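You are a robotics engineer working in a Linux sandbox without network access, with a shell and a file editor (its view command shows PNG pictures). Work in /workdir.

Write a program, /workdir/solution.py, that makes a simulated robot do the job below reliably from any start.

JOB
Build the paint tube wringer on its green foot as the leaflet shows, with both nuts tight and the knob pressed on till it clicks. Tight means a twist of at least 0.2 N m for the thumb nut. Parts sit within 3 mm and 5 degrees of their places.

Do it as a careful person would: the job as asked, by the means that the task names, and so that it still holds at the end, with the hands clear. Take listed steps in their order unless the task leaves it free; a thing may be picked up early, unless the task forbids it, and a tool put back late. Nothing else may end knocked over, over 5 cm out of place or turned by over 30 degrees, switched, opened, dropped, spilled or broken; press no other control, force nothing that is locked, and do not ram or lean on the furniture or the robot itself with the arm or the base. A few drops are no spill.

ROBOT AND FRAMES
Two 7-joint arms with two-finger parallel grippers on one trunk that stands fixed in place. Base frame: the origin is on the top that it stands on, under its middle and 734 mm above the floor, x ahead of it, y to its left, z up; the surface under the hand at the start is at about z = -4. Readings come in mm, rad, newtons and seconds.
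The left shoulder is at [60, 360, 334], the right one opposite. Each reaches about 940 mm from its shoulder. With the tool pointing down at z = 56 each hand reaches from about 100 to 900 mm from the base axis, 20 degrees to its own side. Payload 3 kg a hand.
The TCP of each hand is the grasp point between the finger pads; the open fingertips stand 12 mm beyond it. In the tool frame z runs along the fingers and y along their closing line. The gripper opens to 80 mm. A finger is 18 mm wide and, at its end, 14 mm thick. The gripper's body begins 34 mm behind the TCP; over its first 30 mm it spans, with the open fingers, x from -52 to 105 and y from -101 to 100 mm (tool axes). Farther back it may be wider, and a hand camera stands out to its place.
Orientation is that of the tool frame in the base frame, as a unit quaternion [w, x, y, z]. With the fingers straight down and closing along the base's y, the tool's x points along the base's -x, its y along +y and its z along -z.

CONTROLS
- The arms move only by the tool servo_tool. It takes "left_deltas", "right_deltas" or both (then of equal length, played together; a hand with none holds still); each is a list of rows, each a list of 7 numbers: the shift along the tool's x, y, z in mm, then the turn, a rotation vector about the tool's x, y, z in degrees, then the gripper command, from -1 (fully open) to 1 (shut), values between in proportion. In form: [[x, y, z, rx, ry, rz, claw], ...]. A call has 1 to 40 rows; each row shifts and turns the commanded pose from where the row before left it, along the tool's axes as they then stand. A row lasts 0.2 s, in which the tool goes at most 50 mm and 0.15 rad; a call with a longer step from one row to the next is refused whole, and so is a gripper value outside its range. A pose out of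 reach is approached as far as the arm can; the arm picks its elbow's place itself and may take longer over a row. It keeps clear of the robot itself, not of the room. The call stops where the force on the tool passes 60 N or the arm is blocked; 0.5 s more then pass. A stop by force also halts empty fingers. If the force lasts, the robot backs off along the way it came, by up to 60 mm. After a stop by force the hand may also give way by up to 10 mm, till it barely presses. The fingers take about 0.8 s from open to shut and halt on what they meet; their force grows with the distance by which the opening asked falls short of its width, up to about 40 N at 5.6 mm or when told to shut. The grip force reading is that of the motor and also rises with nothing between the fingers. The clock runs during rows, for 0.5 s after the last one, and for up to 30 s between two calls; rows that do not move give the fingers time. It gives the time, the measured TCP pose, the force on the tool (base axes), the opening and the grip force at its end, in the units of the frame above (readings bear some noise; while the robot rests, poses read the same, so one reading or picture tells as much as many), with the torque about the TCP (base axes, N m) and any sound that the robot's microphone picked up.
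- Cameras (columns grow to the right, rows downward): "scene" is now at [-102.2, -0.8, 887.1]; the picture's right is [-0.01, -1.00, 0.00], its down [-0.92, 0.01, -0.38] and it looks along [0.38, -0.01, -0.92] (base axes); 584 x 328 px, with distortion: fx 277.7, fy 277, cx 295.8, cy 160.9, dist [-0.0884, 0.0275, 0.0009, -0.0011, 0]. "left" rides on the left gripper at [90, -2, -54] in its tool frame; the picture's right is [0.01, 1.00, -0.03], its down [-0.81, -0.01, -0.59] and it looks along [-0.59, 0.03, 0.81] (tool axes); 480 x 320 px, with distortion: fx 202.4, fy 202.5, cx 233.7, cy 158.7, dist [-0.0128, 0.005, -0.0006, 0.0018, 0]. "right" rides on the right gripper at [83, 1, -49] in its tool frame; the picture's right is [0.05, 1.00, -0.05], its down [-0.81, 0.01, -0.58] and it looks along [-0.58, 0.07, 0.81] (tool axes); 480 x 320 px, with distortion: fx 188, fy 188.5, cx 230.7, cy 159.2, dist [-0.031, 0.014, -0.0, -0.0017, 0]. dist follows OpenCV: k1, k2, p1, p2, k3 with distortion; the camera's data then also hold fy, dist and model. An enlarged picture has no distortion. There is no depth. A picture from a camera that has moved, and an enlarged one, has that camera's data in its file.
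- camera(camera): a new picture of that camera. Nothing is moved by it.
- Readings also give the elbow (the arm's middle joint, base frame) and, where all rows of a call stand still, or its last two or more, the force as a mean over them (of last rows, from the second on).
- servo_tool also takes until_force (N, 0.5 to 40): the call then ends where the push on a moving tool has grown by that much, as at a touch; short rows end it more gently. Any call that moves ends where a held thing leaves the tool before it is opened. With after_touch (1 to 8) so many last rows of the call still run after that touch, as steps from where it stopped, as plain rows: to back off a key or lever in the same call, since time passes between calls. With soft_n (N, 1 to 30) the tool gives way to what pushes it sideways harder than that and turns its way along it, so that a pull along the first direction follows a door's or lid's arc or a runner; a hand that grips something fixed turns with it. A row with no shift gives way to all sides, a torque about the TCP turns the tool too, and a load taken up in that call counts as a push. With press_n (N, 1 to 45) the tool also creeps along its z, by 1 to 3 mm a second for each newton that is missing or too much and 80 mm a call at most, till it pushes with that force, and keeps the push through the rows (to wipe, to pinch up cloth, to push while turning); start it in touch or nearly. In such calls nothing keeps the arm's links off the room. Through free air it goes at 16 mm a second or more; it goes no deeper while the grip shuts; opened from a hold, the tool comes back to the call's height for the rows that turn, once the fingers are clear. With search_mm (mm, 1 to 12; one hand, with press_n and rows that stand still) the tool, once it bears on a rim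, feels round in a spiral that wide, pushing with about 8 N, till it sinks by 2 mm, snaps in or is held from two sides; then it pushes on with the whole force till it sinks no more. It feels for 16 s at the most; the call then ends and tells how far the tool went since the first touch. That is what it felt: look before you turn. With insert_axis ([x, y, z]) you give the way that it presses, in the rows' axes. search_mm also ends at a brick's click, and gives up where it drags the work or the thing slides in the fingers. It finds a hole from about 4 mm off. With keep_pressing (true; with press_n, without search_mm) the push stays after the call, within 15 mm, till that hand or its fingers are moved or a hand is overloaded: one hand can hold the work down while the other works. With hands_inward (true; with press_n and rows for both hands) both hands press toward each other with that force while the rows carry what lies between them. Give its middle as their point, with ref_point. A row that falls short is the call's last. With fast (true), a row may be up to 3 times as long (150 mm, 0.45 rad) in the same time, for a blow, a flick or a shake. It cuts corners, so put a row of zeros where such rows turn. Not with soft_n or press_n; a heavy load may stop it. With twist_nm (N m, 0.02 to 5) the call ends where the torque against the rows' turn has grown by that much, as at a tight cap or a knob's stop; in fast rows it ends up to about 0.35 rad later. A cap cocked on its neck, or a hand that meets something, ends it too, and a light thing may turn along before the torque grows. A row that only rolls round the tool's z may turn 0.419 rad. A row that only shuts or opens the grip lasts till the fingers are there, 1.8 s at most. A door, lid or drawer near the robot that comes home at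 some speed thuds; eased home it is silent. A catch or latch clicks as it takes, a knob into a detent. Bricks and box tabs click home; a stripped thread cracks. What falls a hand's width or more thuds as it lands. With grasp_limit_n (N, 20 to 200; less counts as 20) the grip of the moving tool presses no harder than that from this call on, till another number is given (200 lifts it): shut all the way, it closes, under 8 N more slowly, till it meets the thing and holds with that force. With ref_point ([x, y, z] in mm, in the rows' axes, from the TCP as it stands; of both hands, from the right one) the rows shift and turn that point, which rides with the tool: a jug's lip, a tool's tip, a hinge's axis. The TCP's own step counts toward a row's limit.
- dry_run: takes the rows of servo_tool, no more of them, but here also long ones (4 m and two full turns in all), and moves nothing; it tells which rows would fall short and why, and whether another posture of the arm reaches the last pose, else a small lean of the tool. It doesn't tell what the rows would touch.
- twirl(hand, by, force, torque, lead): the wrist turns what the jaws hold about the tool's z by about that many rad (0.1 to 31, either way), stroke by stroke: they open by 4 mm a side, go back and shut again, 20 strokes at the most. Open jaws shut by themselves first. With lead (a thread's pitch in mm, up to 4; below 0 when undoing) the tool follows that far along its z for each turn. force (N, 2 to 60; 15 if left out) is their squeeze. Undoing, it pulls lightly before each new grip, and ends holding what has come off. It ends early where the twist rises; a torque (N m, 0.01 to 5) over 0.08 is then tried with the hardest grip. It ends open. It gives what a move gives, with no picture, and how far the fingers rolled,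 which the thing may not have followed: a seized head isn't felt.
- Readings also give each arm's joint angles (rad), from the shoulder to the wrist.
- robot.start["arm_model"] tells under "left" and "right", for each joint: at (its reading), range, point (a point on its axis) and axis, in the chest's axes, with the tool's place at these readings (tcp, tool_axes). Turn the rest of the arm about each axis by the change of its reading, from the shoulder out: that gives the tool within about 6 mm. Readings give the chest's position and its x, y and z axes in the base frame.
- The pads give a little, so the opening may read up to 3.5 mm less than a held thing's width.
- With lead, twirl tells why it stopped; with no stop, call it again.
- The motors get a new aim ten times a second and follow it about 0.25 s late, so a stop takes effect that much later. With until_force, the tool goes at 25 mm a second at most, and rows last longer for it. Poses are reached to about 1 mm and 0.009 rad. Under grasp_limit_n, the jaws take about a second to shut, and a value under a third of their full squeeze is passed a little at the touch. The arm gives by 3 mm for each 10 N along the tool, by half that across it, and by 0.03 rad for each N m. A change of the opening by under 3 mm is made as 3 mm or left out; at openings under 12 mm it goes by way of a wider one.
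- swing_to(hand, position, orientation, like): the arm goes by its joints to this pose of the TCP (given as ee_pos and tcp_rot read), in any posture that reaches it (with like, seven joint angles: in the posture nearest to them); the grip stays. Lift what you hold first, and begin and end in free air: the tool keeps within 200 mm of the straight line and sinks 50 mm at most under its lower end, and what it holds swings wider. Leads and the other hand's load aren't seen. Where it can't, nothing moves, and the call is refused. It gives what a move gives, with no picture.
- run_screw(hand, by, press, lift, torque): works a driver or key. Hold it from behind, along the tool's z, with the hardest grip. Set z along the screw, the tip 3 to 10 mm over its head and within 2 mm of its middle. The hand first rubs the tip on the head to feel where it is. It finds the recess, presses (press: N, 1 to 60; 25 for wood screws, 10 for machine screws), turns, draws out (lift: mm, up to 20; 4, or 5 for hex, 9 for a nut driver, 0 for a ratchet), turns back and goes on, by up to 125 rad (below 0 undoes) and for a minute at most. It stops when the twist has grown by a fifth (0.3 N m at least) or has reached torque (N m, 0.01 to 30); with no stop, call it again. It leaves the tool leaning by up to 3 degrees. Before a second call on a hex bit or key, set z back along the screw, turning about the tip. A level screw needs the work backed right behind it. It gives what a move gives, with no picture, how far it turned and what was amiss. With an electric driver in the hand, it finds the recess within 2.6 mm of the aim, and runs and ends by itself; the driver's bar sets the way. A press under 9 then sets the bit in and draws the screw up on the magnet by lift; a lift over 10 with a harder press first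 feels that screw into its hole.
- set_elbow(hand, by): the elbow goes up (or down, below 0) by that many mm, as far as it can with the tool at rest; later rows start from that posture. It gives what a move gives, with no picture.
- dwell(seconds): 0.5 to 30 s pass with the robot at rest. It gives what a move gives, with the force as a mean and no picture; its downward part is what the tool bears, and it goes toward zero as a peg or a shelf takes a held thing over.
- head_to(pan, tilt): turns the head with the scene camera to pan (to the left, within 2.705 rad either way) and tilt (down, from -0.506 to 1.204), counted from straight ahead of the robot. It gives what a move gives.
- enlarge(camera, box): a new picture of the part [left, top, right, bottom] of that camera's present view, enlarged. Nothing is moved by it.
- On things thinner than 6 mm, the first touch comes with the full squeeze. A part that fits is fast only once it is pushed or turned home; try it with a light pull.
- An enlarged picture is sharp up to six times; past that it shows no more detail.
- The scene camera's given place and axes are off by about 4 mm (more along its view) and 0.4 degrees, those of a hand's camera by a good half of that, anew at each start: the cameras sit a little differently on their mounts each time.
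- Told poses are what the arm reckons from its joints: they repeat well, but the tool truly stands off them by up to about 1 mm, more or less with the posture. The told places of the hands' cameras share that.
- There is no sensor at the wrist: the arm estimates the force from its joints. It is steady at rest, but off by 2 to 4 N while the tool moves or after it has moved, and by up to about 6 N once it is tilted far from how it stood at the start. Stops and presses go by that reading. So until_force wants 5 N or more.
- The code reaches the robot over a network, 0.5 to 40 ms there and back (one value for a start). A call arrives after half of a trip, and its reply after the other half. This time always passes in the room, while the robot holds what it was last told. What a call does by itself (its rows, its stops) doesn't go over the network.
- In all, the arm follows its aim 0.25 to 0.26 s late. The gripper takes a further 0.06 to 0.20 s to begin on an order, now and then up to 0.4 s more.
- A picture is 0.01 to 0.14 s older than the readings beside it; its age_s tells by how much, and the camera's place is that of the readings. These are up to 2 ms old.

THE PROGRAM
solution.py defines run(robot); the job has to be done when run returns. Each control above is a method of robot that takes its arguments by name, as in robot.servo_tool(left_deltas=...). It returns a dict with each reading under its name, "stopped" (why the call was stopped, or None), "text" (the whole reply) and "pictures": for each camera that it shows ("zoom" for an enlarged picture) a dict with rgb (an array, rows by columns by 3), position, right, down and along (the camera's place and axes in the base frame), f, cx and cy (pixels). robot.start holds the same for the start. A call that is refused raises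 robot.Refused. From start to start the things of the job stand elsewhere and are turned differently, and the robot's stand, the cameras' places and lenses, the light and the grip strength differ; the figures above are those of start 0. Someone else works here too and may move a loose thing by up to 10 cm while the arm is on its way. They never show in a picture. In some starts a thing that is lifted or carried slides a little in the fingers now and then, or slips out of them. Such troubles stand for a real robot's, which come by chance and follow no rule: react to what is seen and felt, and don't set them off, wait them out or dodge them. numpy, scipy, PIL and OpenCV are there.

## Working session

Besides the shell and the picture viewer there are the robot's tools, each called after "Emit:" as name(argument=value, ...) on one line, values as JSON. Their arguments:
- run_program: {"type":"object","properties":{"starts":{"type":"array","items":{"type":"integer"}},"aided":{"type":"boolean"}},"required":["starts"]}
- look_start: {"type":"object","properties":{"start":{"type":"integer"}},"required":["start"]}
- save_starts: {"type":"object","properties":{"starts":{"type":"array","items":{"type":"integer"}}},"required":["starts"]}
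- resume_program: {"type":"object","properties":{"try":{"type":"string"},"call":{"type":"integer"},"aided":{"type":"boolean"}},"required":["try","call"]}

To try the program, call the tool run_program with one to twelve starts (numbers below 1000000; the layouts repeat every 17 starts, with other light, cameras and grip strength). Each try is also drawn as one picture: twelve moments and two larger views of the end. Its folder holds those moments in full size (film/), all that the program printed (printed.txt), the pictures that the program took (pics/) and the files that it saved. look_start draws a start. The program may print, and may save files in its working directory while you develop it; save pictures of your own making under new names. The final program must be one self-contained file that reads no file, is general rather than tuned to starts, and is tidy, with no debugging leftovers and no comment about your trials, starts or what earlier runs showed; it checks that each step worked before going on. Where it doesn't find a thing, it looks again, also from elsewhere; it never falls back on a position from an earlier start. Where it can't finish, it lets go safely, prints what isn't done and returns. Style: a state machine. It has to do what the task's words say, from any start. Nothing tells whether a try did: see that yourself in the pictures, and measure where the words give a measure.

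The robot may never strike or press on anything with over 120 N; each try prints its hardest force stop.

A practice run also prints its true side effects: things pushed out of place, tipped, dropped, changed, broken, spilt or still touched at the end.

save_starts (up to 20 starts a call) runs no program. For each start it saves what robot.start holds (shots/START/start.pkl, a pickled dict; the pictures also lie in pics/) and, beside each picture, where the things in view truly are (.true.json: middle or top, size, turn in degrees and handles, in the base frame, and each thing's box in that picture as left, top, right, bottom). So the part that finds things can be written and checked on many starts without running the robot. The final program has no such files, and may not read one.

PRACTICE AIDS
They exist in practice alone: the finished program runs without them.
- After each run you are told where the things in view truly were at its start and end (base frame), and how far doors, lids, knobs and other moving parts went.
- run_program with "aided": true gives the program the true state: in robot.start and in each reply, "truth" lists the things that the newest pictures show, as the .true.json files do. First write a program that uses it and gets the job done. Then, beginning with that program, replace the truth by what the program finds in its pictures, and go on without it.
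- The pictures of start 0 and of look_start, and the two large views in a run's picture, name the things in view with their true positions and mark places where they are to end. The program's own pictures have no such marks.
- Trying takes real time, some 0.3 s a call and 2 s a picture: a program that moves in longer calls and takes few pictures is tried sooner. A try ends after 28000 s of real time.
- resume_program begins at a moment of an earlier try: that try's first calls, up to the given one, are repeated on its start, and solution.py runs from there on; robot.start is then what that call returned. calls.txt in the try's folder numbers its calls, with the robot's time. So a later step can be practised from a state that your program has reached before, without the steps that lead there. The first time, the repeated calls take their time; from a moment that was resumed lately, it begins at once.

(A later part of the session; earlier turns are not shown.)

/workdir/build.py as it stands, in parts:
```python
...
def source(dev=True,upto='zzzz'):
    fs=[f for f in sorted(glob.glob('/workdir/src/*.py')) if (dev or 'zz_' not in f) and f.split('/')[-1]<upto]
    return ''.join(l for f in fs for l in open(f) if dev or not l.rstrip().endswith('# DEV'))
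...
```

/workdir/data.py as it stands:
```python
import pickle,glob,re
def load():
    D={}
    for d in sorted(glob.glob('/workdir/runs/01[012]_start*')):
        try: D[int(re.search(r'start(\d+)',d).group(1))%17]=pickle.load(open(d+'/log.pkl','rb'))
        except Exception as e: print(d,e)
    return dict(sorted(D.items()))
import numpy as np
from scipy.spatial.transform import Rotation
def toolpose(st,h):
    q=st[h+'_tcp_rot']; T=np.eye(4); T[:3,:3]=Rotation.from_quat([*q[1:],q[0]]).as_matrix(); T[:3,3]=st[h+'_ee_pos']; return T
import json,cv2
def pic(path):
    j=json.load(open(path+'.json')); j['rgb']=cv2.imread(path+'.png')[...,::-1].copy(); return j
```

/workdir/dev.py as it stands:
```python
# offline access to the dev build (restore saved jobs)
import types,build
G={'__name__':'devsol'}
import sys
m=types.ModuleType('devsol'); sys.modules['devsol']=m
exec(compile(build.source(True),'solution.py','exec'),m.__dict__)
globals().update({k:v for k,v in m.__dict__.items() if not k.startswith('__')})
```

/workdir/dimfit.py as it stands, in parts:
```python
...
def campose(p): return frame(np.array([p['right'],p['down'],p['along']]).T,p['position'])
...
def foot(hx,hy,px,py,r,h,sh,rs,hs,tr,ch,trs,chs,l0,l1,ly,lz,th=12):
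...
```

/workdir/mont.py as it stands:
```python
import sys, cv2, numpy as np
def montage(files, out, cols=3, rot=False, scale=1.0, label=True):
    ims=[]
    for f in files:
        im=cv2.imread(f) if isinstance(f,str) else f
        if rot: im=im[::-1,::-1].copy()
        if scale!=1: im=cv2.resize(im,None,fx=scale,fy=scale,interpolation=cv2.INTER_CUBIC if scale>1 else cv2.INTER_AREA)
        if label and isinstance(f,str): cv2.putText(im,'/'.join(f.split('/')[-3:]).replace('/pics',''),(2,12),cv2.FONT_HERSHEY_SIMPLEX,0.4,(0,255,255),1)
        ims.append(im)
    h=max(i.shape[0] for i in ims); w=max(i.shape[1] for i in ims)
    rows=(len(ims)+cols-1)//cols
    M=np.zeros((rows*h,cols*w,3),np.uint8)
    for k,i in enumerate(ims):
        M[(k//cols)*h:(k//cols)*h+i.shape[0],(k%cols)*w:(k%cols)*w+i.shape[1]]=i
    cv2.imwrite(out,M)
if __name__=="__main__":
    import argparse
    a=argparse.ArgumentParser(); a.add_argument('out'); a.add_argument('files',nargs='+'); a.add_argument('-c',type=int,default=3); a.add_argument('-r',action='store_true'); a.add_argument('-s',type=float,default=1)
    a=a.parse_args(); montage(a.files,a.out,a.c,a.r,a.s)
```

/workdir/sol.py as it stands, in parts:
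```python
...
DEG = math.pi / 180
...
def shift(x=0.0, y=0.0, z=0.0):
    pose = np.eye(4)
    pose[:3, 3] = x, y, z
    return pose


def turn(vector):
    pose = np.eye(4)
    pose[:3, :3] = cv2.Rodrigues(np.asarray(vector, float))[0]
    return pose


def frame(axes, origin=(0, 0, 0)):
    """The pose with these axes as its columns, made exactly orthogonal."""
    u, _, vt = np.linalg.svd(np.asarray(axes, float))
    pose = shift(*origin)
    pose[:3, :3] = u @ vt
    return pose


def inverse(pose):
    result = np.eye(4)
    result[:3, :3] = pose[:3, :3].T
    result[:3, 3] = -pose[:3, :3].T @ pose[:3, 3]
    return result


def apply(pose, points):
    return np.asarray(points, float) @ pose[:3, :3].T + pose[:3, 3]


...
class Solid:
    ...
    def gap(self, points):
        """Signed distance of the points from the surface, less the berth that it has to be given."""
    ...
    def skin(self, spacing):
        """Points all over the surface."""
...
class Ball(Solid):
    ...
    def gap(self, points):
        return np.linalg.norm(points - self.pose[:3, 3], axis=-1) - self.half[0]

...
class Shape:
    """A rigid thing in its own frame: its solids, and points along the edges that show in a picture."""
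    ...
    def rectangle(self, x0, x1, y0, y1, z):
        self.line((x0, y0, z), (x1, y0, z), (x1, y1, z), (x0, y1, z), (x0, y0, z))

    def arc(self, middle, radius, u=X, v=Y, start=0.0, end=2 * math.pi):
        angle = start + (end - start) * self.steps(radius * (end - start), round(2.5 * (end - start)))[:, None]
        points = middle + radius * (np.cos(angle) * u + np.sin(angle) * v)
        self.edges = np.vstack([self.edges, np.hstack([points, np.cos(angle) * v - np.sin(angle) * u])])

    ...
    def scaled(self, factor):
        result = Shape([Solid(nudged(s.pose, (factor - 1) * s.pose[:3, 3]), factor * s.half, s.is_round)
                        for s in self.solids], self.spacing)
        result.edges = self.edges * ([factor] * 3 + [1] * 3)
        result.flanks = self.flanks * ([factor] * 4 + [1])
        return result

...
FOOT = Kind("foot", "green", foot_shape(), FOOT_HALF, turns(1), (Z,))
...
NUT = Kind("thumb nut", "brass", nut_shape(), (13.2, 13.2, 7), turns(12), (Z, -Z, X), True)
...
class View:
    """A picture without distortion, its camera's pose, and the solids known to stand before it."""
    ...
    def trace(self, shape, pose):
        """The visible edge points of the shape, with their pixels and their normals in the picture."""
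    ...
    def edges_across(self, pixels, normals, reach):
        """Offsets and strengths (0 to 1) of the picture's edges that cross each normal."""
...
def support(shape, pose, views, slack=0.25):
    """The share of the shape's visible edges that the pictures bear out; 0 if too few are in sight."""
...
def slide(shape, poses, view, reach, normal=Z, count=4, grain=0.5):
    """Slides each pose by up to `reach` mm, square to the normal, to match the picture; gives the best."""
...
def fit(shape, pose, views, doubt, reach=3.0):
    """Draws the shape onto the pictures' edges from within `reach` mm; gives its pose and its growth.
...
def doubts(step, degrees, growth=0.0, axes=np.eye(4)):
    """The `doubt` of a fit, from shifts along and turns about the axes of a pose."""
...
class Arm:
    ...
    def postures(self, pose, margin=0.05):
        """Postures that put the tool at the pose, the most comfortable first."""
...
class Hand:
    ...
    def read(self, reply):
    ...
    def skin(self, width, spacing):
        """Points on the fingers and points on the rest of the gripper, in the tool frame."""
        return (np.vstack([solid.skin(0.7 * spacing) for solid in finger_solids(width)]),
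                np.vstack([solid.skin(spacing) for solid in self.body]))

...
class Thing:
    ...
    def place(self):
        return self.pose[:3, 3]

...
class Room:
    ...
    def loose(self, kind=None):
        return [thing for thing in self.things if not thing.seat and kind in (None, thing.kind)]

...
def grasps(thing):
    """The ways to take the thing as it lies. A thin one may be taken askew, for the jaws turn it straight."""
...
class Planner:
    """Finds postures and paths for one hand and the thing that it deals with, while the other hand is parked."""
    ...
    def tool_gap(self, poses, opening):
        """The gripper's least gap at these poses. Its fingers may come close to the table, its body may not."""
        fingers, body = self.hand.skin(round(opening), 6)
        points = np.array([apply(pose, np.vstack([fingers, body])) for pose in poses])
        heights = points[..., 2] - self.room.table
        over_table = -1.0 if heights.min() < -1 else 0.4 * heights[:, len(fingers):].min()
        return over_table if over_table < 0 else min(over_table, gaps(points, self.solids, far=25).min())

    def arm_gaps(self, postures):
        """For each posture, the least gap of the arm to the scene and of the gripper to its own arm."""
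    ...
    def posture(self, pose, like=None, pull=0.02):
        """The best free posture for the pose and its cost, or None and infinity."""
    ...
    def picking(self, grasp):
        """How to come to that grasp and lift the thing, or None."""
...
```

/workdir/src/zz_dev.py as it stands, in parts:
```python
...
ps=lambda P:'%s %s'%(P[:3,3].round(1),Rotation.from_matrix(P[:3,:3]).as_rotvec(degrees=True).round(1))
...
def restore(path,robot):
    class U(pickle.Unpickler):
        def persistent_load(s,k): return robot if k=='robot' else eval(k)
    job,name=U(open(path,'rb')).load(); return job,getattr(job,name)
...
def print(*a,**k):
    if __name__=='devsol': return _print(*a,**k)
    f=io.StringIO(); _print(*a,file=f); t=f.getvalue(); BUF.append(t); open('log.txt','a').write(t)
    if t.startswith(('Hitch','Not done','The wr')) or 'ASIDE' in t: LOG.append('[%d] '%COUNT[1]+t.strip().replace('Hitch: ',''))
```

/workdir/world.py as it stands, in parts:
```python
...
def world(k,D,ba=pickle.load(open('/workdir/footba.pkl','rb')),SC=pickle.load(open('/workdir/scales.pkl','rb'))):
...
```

```bash
cd /workdir; sed -n '/approach left top block/,+42p' runs/029_start4/log.txt | cut -c1-150 | grep -v scan_ | head -48; echo; grep -B8 -A3 "hand was stopped" runs/029_start6/log.txt | cut -c1-200;  grep -B5 "hand was stopped" runs/029_start[25]/log.txt | cut -c24-200
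```

```text
[272 310s] approach left top block [258. -86.   1.] left cost 0.9 lean 0
[274 311s] inspect
   082 part top block d [-2.  -2.4  1.6] [ 0.1 -0.   0.4] sup 0.97/144 
[276 312s] grasp
   083 near top block d [0.2 0.2 0.5] [ 0.1  0.1 -0.2] sup 0.95/145 
[282 318s] carry
   084 held top block d [ 0.  -0.3  0.1] [ 0.5 -0.7  0. ] sup 0.88/117 -0.82
[285 322s] align
   085 held top block d [-0.   0.5 -0.1] [ 0.3 -0.1 -0. ] sup 0.82/117 -0.82
   086 foot foot d [0.2 2.3 2.1] [-0.   0.2 -0.2] sup 0.63/309 0.61/244 
[290 325s] lower
   STOP servo_tool stopped in row 5 (left hand): the force on the tool changed by as much as was asked; the commanded pose now lies on the row's line,
   087 held top block d [ 0.1 -0.3 -0. ] [-0.1  0.2  0. ] sup 0.80/117 -0.82
   lowered [-0.2  0.1 45.4] [-0.2  0.1 -0.1] [-0.2 -0.8  1.8]
Hitch: the left top block caught on its way down.
[292 328s] recover
[294 330s] carry
   088 held top block d [-0.1  0.1  0.2] [-0.1 -0.   0.1] sup 0.85/117 -0.82
[296 331s] align
   089 held top block d [-0.2 -0.2 -0. ] [-0. -0. -0.] sup 0.82/114 -0.82
   090 foot foot d [0.  2.  2.3] [-0.   0.2 -0.2] sup 0.64/309 0.59/244 
[301 334s] lower
   STOP servo_tool stopped in row 5 (left hand): the force on the tool changed by as much as was asked; the commanded pose now lies on the row's line,
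   091 held top block d [ 0.6  0.3 -0.1] [ 0.1  0.  -0. ] sup 0.86/117 -0.82
   lowered [ 0.8  0.  45.4] [0.2 0.3 0. ] [-1.1 -0.8  2.5]
Hitch: the left top block caught on its way down.
[303 336s] recover
[305 339s] carry
   092 held top block d [-0.7  0.3  0.1] [-0.1  0.2 -0.1] sup 0.80/115 -0.82
[307 340s] align
   093 held top block d [ 0.3 -0.2  0.2] [ 0.  -0.1  0. ] sup 0.84/116 -0.82
   094 foot foot d [0.  2.2 2.2] [-0.   0.1 -0.1] sup 0.63/309 0.59/243 
[312 343s] lower
   STOP servo_tool stopped in row 5 (left hand): the force on the tool changed by as much as was asked; the commanded pose now lies on the row's line,
   095 held top block d [-0.1  0.   0.1] [-0.1  0.2 -0.1] sup 0.82/116 -0.82
   lowered [-0.1 -0.1 45.7] [-0.4 -0.  -0.1] [-0.9  0.4  1.4]
Hitch: the left top block caught on its way down.
[314 345s] recover
[316 347s] carry
   096 held top block d [ 0.1  0.1 -0.2] [0.1 0.  0. ] sup 0.82/116 -0.82
[318 349s] align
   097 held top block d [-0.2 -0.1  0.3] [ 0.  0. -0.] sup 0.84/116 -0.82
   098 foot foot d [0.1 2.  2.3] [-0.   0.2 -0.2] sup 0.65/309 0.64/244 

   STOP servo_tool stopped in row 40 (right hand): the force on the tool changed by as much as was asked; the commanded pose now lies on the row's line, as far along as the tool got
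   touch 8.583853037581385 [-0.5  1.   4.7]
   STOP servo_tool stopped in row 2 (right hand): it sank and bears again, or is held from two sides; the commanded pose is now the measured one
   felt 2.394375152758583 [ 0.2 -1.5 -1. ] []
   STOP servo_tool stopped in row 7 (right hand): the force on the tool changed by as much as was asked; the commanded pose now lies on the row's line, as far along as the tool got
   pushed 2.3037092232949132 [-0.8 -3.9 -0.4] []
    heard: snap
   pushed 1.013310522931787 [ -0.9 -39.4  -1.2] ['heard: snap']
Hitch: the hand was stopped on its way.
[426 808s] recover
[427 808s] choose
Hitch: no hand can get at the knob.
-[133 179s] approach left brass saddle [ 180. -293.    5.] left cost 11.6 lean 15
-[140 187s] inspect
-   041 part brass saddle d [-0.1 -0.4  1.1] [-0.3  0.5  0.3] sup 0.97/169 
-[142 188s] grasp
-   042 near brass saddle d [-0.1 -0.  -0.3] [ 0.3 -0.2 -0.2] sup 0.90/167 
:Hitch: the hand was stopped on its way.

-[164 221s] approach ASIDE brass saddle [ 179. -293.    5.] right cost 5.8 lean 16
-[166 226s] inspect
-   045 part brass saddle d [0.3 0.1 0.4] [ 0.  -0.1  0. ] sup 0.99/168 
-[168 227s] grasp
-   046 near brass saddle d [ 0. -0.  0.] [-0.  -0.  -0.1] sup 0.96/167 
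:Hitch: the hand was stopped on its way.

-[372 508s] inspect
-   103 part top block d [-0.2 -0.5  0.6] [-0.1  0.3  0.4] sup 0.97/147 
-[374 509s] grasp
-   104 near top block d [-0.1 -0.1  0.2] [0.  0.3 0.4] sup 0.95/150 
-   STOP servo_tool stopped in row 5 (right hand): the held thing left the tool; the commanded pose is now the measured one
:Hitch: the hand was stopped on its way.

-   081 part top roller d [-7.1 -1.6 -0.8] [ 0.1  0.  -0.9] sup 0.55/157 
-   082 scan_black knob [377.7 313.8  19. ] [  1.5 -88.7   1.6] sup 0.38/115 [0.38]
-[370 356s] grasp
-   083 near top roller d [ 1.4 -1.3  4.1] [-0.8 -0.  -1. ] sup 0.28/147 
-   STOP servo_tool stopped in row 4 (left hand): the force on the tool changed by as much as was asked; the commanded pose now lies on the row's line, as far along as the tool 
:Hitch: the hand was stopped on its way.
```

```bash
cd /workdir; grep "handicap\|foot foot\|head" runs/029_start4/log.txt | head -14; for s in 0 2 3 5 6; do grep "handicap\|foot foot\|head" runs/029_start$s/log.txt | head -5; done; python3 -c "
import pickle;print({k:round(float(v),3) for k,v in pickle.load(open('scales.pkl','rb')).items()})"; cd runs/029_start4; python3 ../../mont.py /tmp/m.png d002_foot*.jpg d085* d086* d087* -c 3 -s 0.9
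```

```text
   handicap 0.0 [-0.5  0.4  2.2] [ 0.  -0.1 -0.1]
   handicap 0.0 [ 0.1  0.6 -2.4] [-0. -0. -0.]
   001 foot foot [347.1  93.8   8. ] [ 0.   0.  -6.7] sup 0.76/485 [0.76 1.03]
   002 foot foot d [-0.1 -0.4 -6.2] [0.  0.  0.3] sup 0.58/501 0.32/503 0.64/512 0.77/486 1.042
[30 22s] true_up_head
   003 head foot d [ 3.4  0.8 -0. ] [0. 0. 0.] sup 0.61/485 -10.749
   029 foot foot d [-0.5 -1.   1.8] [-0.1  0.  -0.1] sup 0.92/311 0.90/224 
   036 foot foot d [-2.   0.7  0.8] [ 0.1 -0.  -0.2] sup 0.78/406 0.85/258 
   046 foot foot d [-0.2 -1.2  2.2] [-0.1  0.1 -0.1] sup 0.86/266 0.93/166 
   053 foot foot d [-0.4 -0.9  1.9] [-0.1 -0.  -0.1] sup 0.91/271 0.87/176 
   061 foot foot d [0.1 1.7 2.2] [ 0.1  0.1 -0.1] sup 0.62/322 0.63/307 
   065 foot foot d [0.5 1.4 1. ] [ 0.1 -0.1 -0.1] sup 0.95/272 0.92/174 
   072 foot foot d [-0.5 -0.9  2.6] [ 0.1  0.1 -0.1] sup 0.78/247 0.93/106 
   079 foot foot d [-0.4 -1.   1.6] [-0.1 -0.  -0.1] sup 0.91/231 0.85/119 
   handicap 0.0 [-1.2  0.6  1. ] [-0.  -0.1 -0.1]
   handicap 0.0 [ 1.5  1.4 -2.1] [-0.  -0.1 -0.1]
   001 foot foot [345.6   5.1   7. ] [ 0.   0.  -5.2] sup 0.81/476 [0.81 0.95]
   002 foot foot d [-2.4  5.8  1.8] [0.  0.  0.1] sup 0.65/503 0.77/500 0.70/497 0.81/508 0.945
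[31 23s] true_up_head
   handicap 0.0 [ 0.6  2.4 -0.4] [-0. -0.  0.]
   handicap 0.0 [-0.3 -0.  -4.5] [-0.1 -0.  -0. ]
   001 foot foot [ 285.8 -698.     8. ] [ 0.   0.  19.4] sup 0.24/373 [0.24 0.98]
   002 foot foot [ 306.2 -454.     7.5] [ 0.   0.  -2.9] sup 0.80/348 [0.8  0.94]
   003 foot foot d [ 1.6 -0.2 -5.8] [ 0.   0.  -0.2] sup 0.71/503 0.71/512 0.76/502 0.67/483 0.941
   handicap 0.0 [ 0.1 -0.8 -4.9] [-0.1 -0.  -0.1]
   handicap 0.0 [-0.7  0.7  3.6] [-0.1 -0.  -0. ]
   001 foot foot [ 340.6 -323.7    7.5] [0.  0.  4.1] sup 0.82/504 [0.82 1.05]
   002 foot foot d [ 3.9  0.4 -3. ] [0.  0.  0.1] sup 0.77/501 0.65/503 0.69/515 0.71/489 1.065
[31 25s] true_up_head
   handicap 0.0 [-1.5  0.3 -0. ] [-0.   0.   0.1]
   handicap 0.0 [ 4.3 -2.5  2.9] [-0.1  0.1  0.1]
   001 foot foot [321.9  44.3   7.5] [0.  0.  0.1] sup 0.76/477 [0.76 0.97]
   002 foot foot d [2.  6.7 2.2] [0.  0.  0.5] sup 0.40/506 0.38/508 0.43/504 0.42/485 0.975
   handicap 0.0 [-1.4  0.3 -0.5] [-0.  0.  0.]
   handicap 0.0 [-3.5  0.9 -0. ] [-0.1 -0.1 -0.1]
   handicap 0.0 [-0.1  2.2  1.3] [-0.1 -0.1 -0.2]
   001 foot foot [329.9 -66.2   8. ] [0.  0.  4.9] sup 0.82/480 [0.82 0.98]
   002 foot foot d [ 0.9  2.  -5.6] [ 0.   0.  -0.3] sup 0.79/501 0.73/504 0.77/487 0.75/508 0.987
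[28 21s] true_up_head
{0: 0.947, 1: 1.064, 2: 0.943, 3: 1.061, 4: 1.032, 5: 0.971, 6: 0.985, 7: 1.074, 8: 0.936, 9: 1.025, 10: 0.98, 11: 1.08, 12: 0.959, 13: 1.074, 14: 1.061, 15: 1.041, 16: 1.07}
```

View /tmp/m.png

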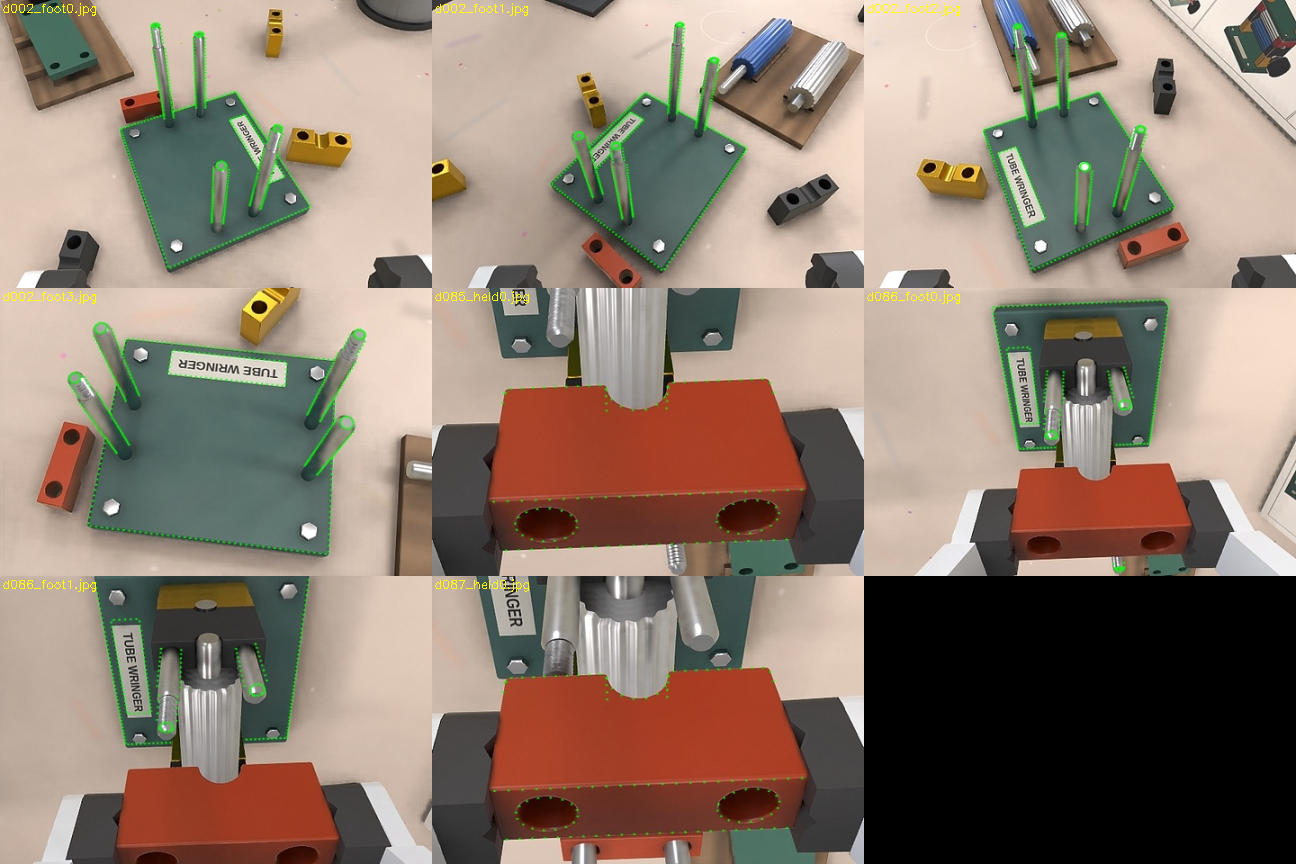

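```bash
cd /workdir; grep "handicap\|foot foot\|head\|Hitch" runs/029_start5/log.txt | head -16 | cut -c1-150;  sed -n '/approach top roller/,+12p' runs/029_start5/log.txt | cut -c1-130 | head -30; grep -B4 "sits badly\|another grasp" runs/029_start[03]/log.txt | cut -c24-170; cd runs/029_start5; python3 ../../mont.py /tmp/m.png d002_foot[01].jpg d081* d083* ../029_start3/d0[3-4]?_held0.jpg -c 4 -s 0.7
```

```text
   handicap 0.0 [-1.5  0.3 -0. ] [-0.   0.   0.1]
   handicap 0.0 [ 4.3 -2.5  2.9] [-0.1  0.1  0.1]
   001 foot foot [321.9  44.3   7.5] [0.  0.  0.1] sup 0.76/477 [0.76 0.97]
   002 foot foot d [2.  6.7 2.2] [0.  0.  0.5] sup 0.40/506 0.38/508 0.43/504 0.42/485 0.975
Hitch: the foot could not be measured.
   handicap 0.0 [-1.4  0.3 -0.5] [-0.  0.  0.]
   handicap 0.0 [ 4.4 -2.6  3.2] [-0.1  0.1  0.1]
   003 foot foot [ 332.  -205.5    9. ] [ 0.   0.  -5.4] sup 0.25/486 [0.25 1.06]
   004 foot foot [321.5  44.3   8. ] [0.  0.  0.1] sup 0.76/477 [0.76 0.97]
   005 foot foot d [2.7 6.9 2.1] [0.  0.  0.8] sup 0.35/506 0.44/500 0.27/508 0.48/504 0.971
Hitch: the foot could not be measured.
   handicap 0.0 [-1.7  0.8 -0.2] [-0.  0.  0.]
   handicap 0.0 [ 4.2 -2.7  3.1] [-0.1  0.1  0. ]
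   006 foot foot [ 332.  -205.6    9. ] [ 0.   0.  -5.4] sup 0.25/486 [0.25 1.06]
   007 foot foot [321.7  44.3   7.5] [0.  0.  0.1] sup 0.77/478 [0.77 0.97]
   008 foot foot d [1.4 6.8 3.2] [ 0.   0.  -0.2] sup 0.57/506 0.20/508 0.61/504 0.973
[363 350s] approach top roller [369. 343.  13.] left cost 1.5 lean 15
[367 355s] inspect
   081 part top roller d [-7.1 -1.6 -0.8] [ 0.1  0.  -0.9] sup 0.55/157 
   082 scan_black knob [377.7 313.8  19. ] [  1.5 -88.7   1.6] sup 0.38/115 [0.38]
[370 356s] grasp
   083 near top roller d [ 1.4 -1.3  4.1] [-0.8 -0.  -1. ] sup 0.28/147 
   STOP servo_tool stopped in row 4 (left hand): the force on the tool changed by as much as was asked; the commanded pose now lie
Hitch: the hand was stopped on its way.
[373 358s] recover
[375 360s] choose
[375 363s] approach top roller [363. 340.  16.] left cost 2.6 lean 15
[378 367s] inspect
   084 part top roller d [ 0.  -8.6  4.3] [ 0.2 -0.   1.2] sup 0.68/155 
-[217 232s] choose
-[217 233s] approach right top block [288. 100.   6.] left cost 3.1 lean 1
-[220 236s] inspect
-   070 part top block d [-1.5  0.6  0.4] [ 0.5 -0.6  0.4] sup 0.96/145 
:Hitch: the top block needs another grasp.

-[261 282s] grasp
-   080 near top block d [ 0.1 -0.1  0.1] [-0.2 -0.1  0. ] sup 0.98/125 
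-[267 288s] carry
-   081 held top block d [0.4 0.2 0. ] [ 0.1 -0.1  0.6] sup 0.91/98 -0.233
:Hitch: the top block sits badly in the fingers.

-[159 170s] inspect
-   042 part drive roller d [-2.5  2.8  4.8] [122.4 -33.9 127. ] sup 0.65/146 
-   043 part top roller d [ 3.  -0.1  4.5] [-0.1  0.  -0.4] sup 0.59/157 
-   044 scan_brass thumb nut [ 407.8 -193.5    5.7] [119.1 -16.2 119.2] sup 0.16/37 [0.12]
:Hitch: the drive roller needs another grasp.

-[166 175s] inspect
-   045 part drive roller d [ 0.2 -1.1  0.4] [-159.5   44.3  -68.6] sup 0.65/163 
-   046 part top roller d [ 0.6 -1.  -0.8] [-1.2  0.3 -0.5] sup 0.53/137 
-   047 scan_brass thumb nut [435.  -56.6   6.4] [-82.3 -62.9 -79.1] sup 0.64/84 [0.6]
:Hitch: the drive roller needs another grasp.
```

View /tmp/m.png

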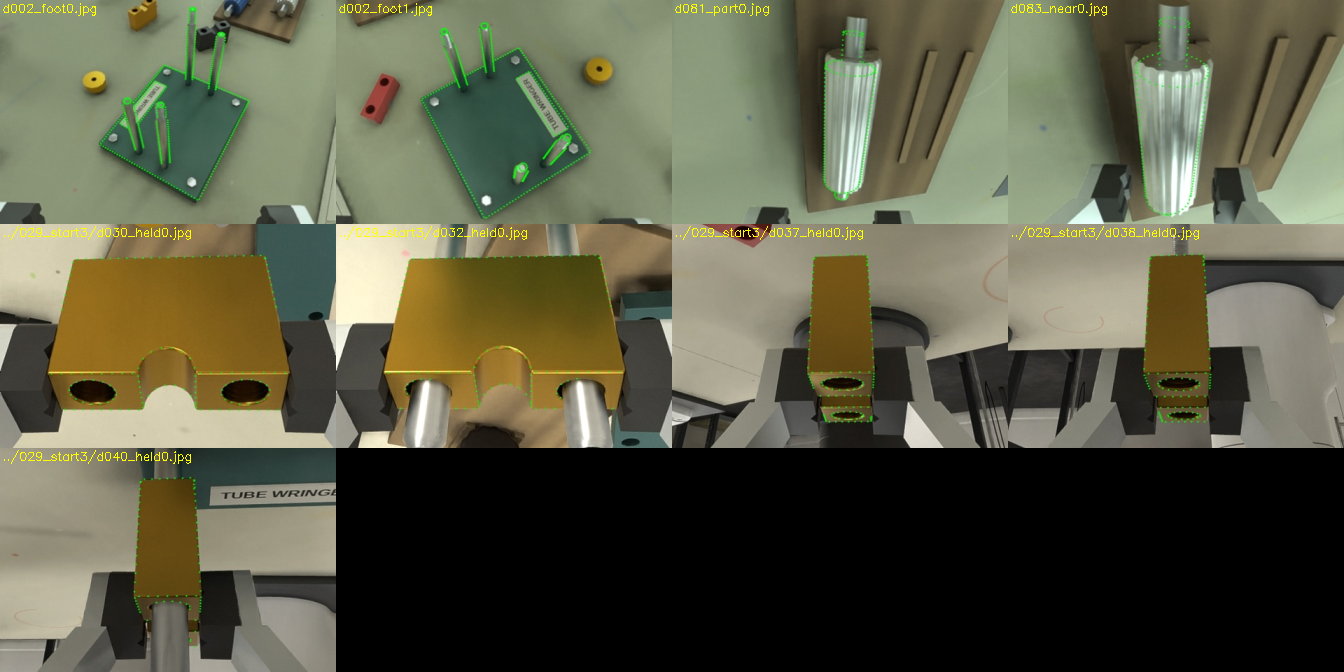

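```bash
cd /workdir; cat > /tmp/t.py <<'EOF'
from dev import *
job,_=restore('/workdir/runs/029_start5/job0509.pkl',None); R=job.room; t=R.loose(NUT)[0]; print(ps(t.pose),R.table,t.failed_grasps)
for h in R.hands:
    P=Planner(R,h,t)
    for g in grasps(t):
        pose=t.pose@inverse(g.before); gap=P.tool_gap([pose],g.opening)
        if gap>-1:
            qs=h.arm.postures(pose); ag=P.arm_gaps(qs) if len(qs) else np.array([-99])
            print(h.name,'z',pose[:3,2].round(2),'x',pose[:2,0].round(1),'gap %.1f'%gap,len(qs),ag.max().round(),qs[ag.argmax()] if len(qs) else '',P.posture(pose)[1],bool(P.picking(g)))
EOF
python3 - < /tmp/t.py; cd runs/029_start3;  python3 ../../mont.py /tmp/m.png d*scan_blue* d042* d045* d047* -c 4 -s 0.7
```

```text
[  98.9 -227.2    4.6] [-0.1 -0.1 13.5] -2.1148884695046686 []
left z [-0.57 -0.54 -0.62] x [-0.4 -0.4] gap 0.2 139 40.0 [ 0.38  1.18  1.03  2.15  0.82 -0.02  0.83] 1.6191775026481499 False
left z [-0.36 -0.35 -0.87] x [0.6 0.6] gap 1.1 104 40.0 [ 0.92  0.77  0.59  2.14  0.75  0.08 -1.82] 1.2455539815677563 False
left z [-0.22 -0.76 -0.61] x [-0.2 -0.6] gap 0.1 80 1.0 [-2.03 -0.7  -2.81  2.08  2.6   0.47  0.01] inf False
left z [-0.14 -0.48 -0.87] x [0.2 0.8] gap 1.0 211 40.0 [ 0.71  0.92  0.59  1.98 -1.98  0.08  1.11] inf False
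right z [-0.57 -0.54 -0.62] x [-0.4 -0.4] gap 0.2 65 40.0 [0.63 0.4  0.33 2.86 0.08 0.79 0.15] 0.5563792138663564 False
right z [-0.36 -0.35 -0.87] x [0.6 0.6] gap 0.4 29 40.0 [ 1.23  0.65 -0.3   2.62 -2.55 -0.49 -0.42] 2.4450757745343923 False
right z [-0.2  -0.68 -0.71] x [-0.2 -0.7] gap -1.0 62 14.0 [ 2.52 -1.59 -2.06  2.78 -1.41  1.9   0.97] 2.1515049151921013 False
right z [-0.22 -0.76 -0.61] x [-0.2 -0.6] gap 0.1 64 1.0 [ 2.65 -1.51 -2.08  2.7  -1.27  1.85  0.97] inf False
right z [-0.14 -0.48 -0.87] x [0.2 0.8] gap 0.4 26 12.0 [ 1.55  0.67 -0.33  2.56 -2.77 -0.5  -0.42] 4.9390605704267445 False
```

View /tmp/m.png

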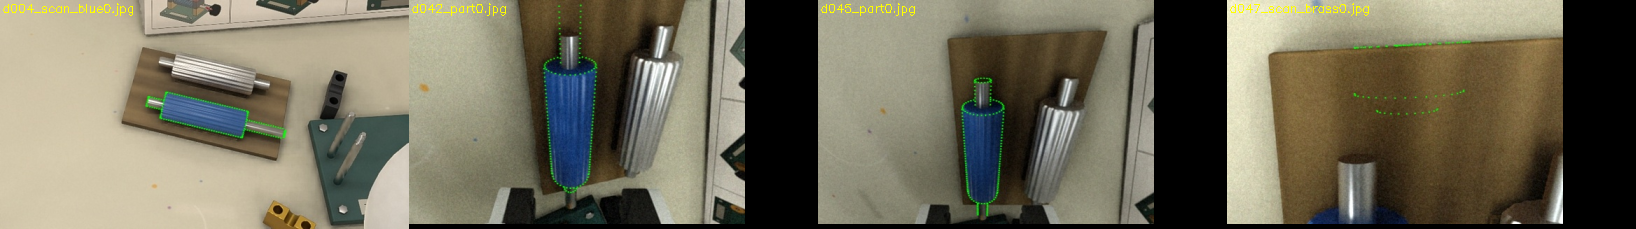

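```bash
cd /workdir; cat > /tmp/t.py <<'EOF'
from dev import *
job,_=restore('/workdir/runs/029_start5/job0509.pkl',None); R=job.room; t=R.loose(NUT)[0]; h=R.hands[1]
f,b=h.skin(36,6); leans=(-38,-30,-22,-15,0,15,30,38,45,52,60); print('yaw',leans)
for yaw in list(range(20,100,10)):
    o=[]
    for lean in leans:
        a=(yaw+(180 if lean>=0 else 0))*DEG; ahead=np.array([math.cos(a),math.sin(a),0]); y=np.cross(-Z,ahead)
        tip=1.8+8.8*(math.cos(lean*DEG)+0.8*abs(math.sin(lean*DEG)))
        P=frame(np.transpose([ahead,y,-Z]),(*t.place[:2],R.table+tip))@turn(lean*DEG*Y)@shift(z=-2.85); p=apply(P,np.vstack([f,b]))
        G=[s.gap(p).min() for s in R.stand]; o.append('%3.0f(%2d)/%-3.0f'%(min(G),np.argmin(G),p[len(f):,2].min()-R.table))
    print(yaw,*o)
EOF
python3 - < /tmp/t.py
```

```text
yaw (-38, -30, -22, -15, 0, 15, 30, 38, 45, 52, 60)
20  -7(15)/-14 -11(13)/1   -17(13)/16  -22(13)/29  -37(13)/47  -22(13)/42  -11(13)/28   -7(15)/18   -7(15)/9    -7(15)/1    -7(15)/-9 
30  -2(15)/-14  -2(15)/1    -3(17)/16   -8(16)/29  -46(17)/47  -32(17)/42  -19(17)/28   -8(17)/18   -3(15)/9    -2(15)/1    -2(15)/-9 
40   1(15)/-14   1(15)/1    -5(17)/16  -11(17)/29  -55(17)/47  -41(17)/42  -22(17)/28  -12(17)/18   -3(17)/9     1(15)/1     1(15)/-9 
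50   4(15)/-14   5(15)/1    -4(17)/16  -11(17)/29  -61(17)/47  -43(17)/42  -22(17)/28  -14(17)/18   -4(17)/9     4(15)/1     5(15)/-9 
60   8(15)/-14   8(17)/1    -1(17)/16   -9(17)/29  -66(14)/47  -46(14)/42  -22(17)/28  -13(17)/18   -2(17)/9     8(15)/1     8(15)/-9 
70   5(15)/-14   6(15)/1    -1(17)/16   -9(16)/29  -69(14)/47  -46(14)/42  -21(17)/28  -12(17)/18   -1(17)/9     5(15)/1     6(15)/-9 
80   2(15)/-14   2(15)/1    -2(17)/16  -10(16)/29  -70(14)/47  -47(14)/42  -21(17)/28  -12(17)/18   -1(17)/9     2(15)/1     2(15)/-9 
90  -2(15)/-14  -1(15)/1    -4(17)/16  -12(17)/29  -60(14)/47  -44(14)/42  -19(17)/28  -11(17)/18   -2(17)/9    -2(15)/1    -1(15)/-9 
```

```bash
cd /workdir; python3 - <<'EOF'
def edit(p,*pairs):
    p='/workdir/src/'+p; s=open(p).read()
    for a,b in pairs:
        if isinstance(a,tuple):
            i=s.index(a[0]); j=s.index(a[1],i); s=s[:i]+b+s[j:]
        else:
            assert s.count(a)==1,(s.count(a),a); s=s.replace(a,b)
    open(p,'w').write(s)
import inspect
open('/workdir/ed.py','w').write('''def edit(p,*pairs):
    p='/workdir/src/'+p; s=open(p).read()
    for a,b in pairs:
        if isinstance(a,tuple):
            i=s.index(a[0]); j=s.index(a[1],i); s=s[:i]+b+s[j:]
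        else:
            assert s.count(a)==1,(s.count(a),a); s=s.replace(a,b)
    open(p,'w').write(s)
''')
EOF
cat > /tmp/t.py <<'EOF'
from dev import *
from data import pic
import glob
job,_=restore(sorted(glob.glob('/workdir/runs/029_start6/job*.pkl'))[0],None); R=job.room
from dimfit import campose
for f in sorted(glob.glob('/workdir/runs/029_start6/pics/*.json'))[8:12]:
    p=pic(f[:-5]); v=View(p,campose(p)); P,_=fit(R.foot.shape,slide(R.foot.shape,[R.foot.pose],v,10)[0],[v],doubts(5,1),5.); s=R.scale
    def off(sh):
        pts,px,n=v.trace(sh.scaled(s),P); o,st=v.edges_across(px,n,4); k=st.argmax(1); return len(px),support(sh.scaled(s),P,[v])
    o=[]
    for z in (-11,-11.5,-12,-12.5):
        sh=Shape(FOOT.shape.solids,2.); sh.rectangle(-57,57,-64.5,64.5,z); o.append('%.2f'%off(sh)[1])
    best=[]
    for bx,by,bz,r in itertools.product(np.arange(46,49.1,.5),np.arange(53.5,56.6,.5),(2,3,4),(3.5,4,4.5)):
        sh=Shape([],1.5)
        for a,b in itertools.product((-1,1),repeat=2): sh.arc((a*bx,b*by,bz),r)
        best.append((round(support(sh.scaled(s),P,[v]),2),float(bx),float(by),bz,r))
    print(f[-14:],round(support(R.foot.shape,P,[v]),2),o,sorted(best)[-3:])
EOF
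python3 - < /tmp/t.py
```

```text
/014_zoom.json 0.53 ['0.97', '0.97', '0.97', '0.97'] [(0.67, 46.0, 53.5, 2, 4), (0.67, 46.5, 53.5, 2, 4), (0.69, 46.5, 53.5, 2, 3.5)]
/015_zoom.json 0.81 ['0.94', '0.97', '0.97', '0.98'] [(0.66, 46.0, 53.5, 2, 3.5), (0.72, 46.0, 53.5, 2, 4), (0.72, 46.0, 53.5, 3, 4)]Traceback (most recent call last):
  File "<stdin>", line 12, in <module>
  File "<stdin>", line 9, in off
  File "solution.py", line 479, in edges_across
    gx, gy, faint = [cv2.remap(image, spots, None, cv2.INTER_LINEAR, borderMode=cv2.BORDER_REPLICATE)
                     ~~~~~~~~~^^^^^^^^^^^^^^^^^^^^^^^^^^^^^^^^^^^^^^^^^^^^^^^^^^^^^^^^^^^^^^^^^^^^^^^
cv2.error: OpenCV(4.12.0) /io/opencv/modules/imgproc/src/imgwarp.cpp:1703: error: (-215:Assertion failed) !_map1.empty() in function 'remap'
```

```bash
cd /workdir; cat > /tmp/t.py <<'EOF'
from world import *; from dimfit import campose
D=load(); A=[]
for k in (0,1,4,6,8,9,10,12):
    W=world(k,D)
    for l in [l for l in D[k]['log'] if l['tag']=='foot'][:3]:
        v=View(l['pic'],campose(l['pic'])); P,_=fit(W.foot.shape,slide(W.foot.shape,[W.foot.pose],v,10)[0],[v],doubts(5,1),5.)
        if support(W.foot.shape,P,[v])>.7: A.append((v,P,W.scale))
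print(len(A))
S=lambda sh:round(np.mean([support(sh.scaled(s),P,[v]) for v,P,s in A]),2)
for z in (-10,-11,-11.5,-12,-12.5,-13):
    sh=Shape(FOOT.shape.solids,2.); sh.rectangle(-57,57,-64.5,64.5,z); print(z,S(sh),end='; ')
best=[]
for d,bz,r in itertools.product((10.5,11,11.5,12,12.5),(1,2,3,4),(3.5,4,4.5,5)):
    sh=Shape([],1.5)
    for a,b in itertools.product((-1,1),repeat=2): sh.arc((a*(57-d),b*(64.5-d),bz),r)
    best.append((float(S(sh)),d,bz,r))
print(sorted(best)[-6:])
EOF
python3 - < /tmp/t.py
```

```text
24
-10 0.49; -11 0.76; -11.5 0.8; -12 0.82; -12.5 0.82; -13 0.82; [(0.7, 11, 2, 4), (0.7, 11.5, 3, 4.5), (0.71, 11, 2, 4.5), (0.71, 11, 3, 4.5), (0.72, 11.5, 3, 4), (0.75, 11, 3, 4)]
```

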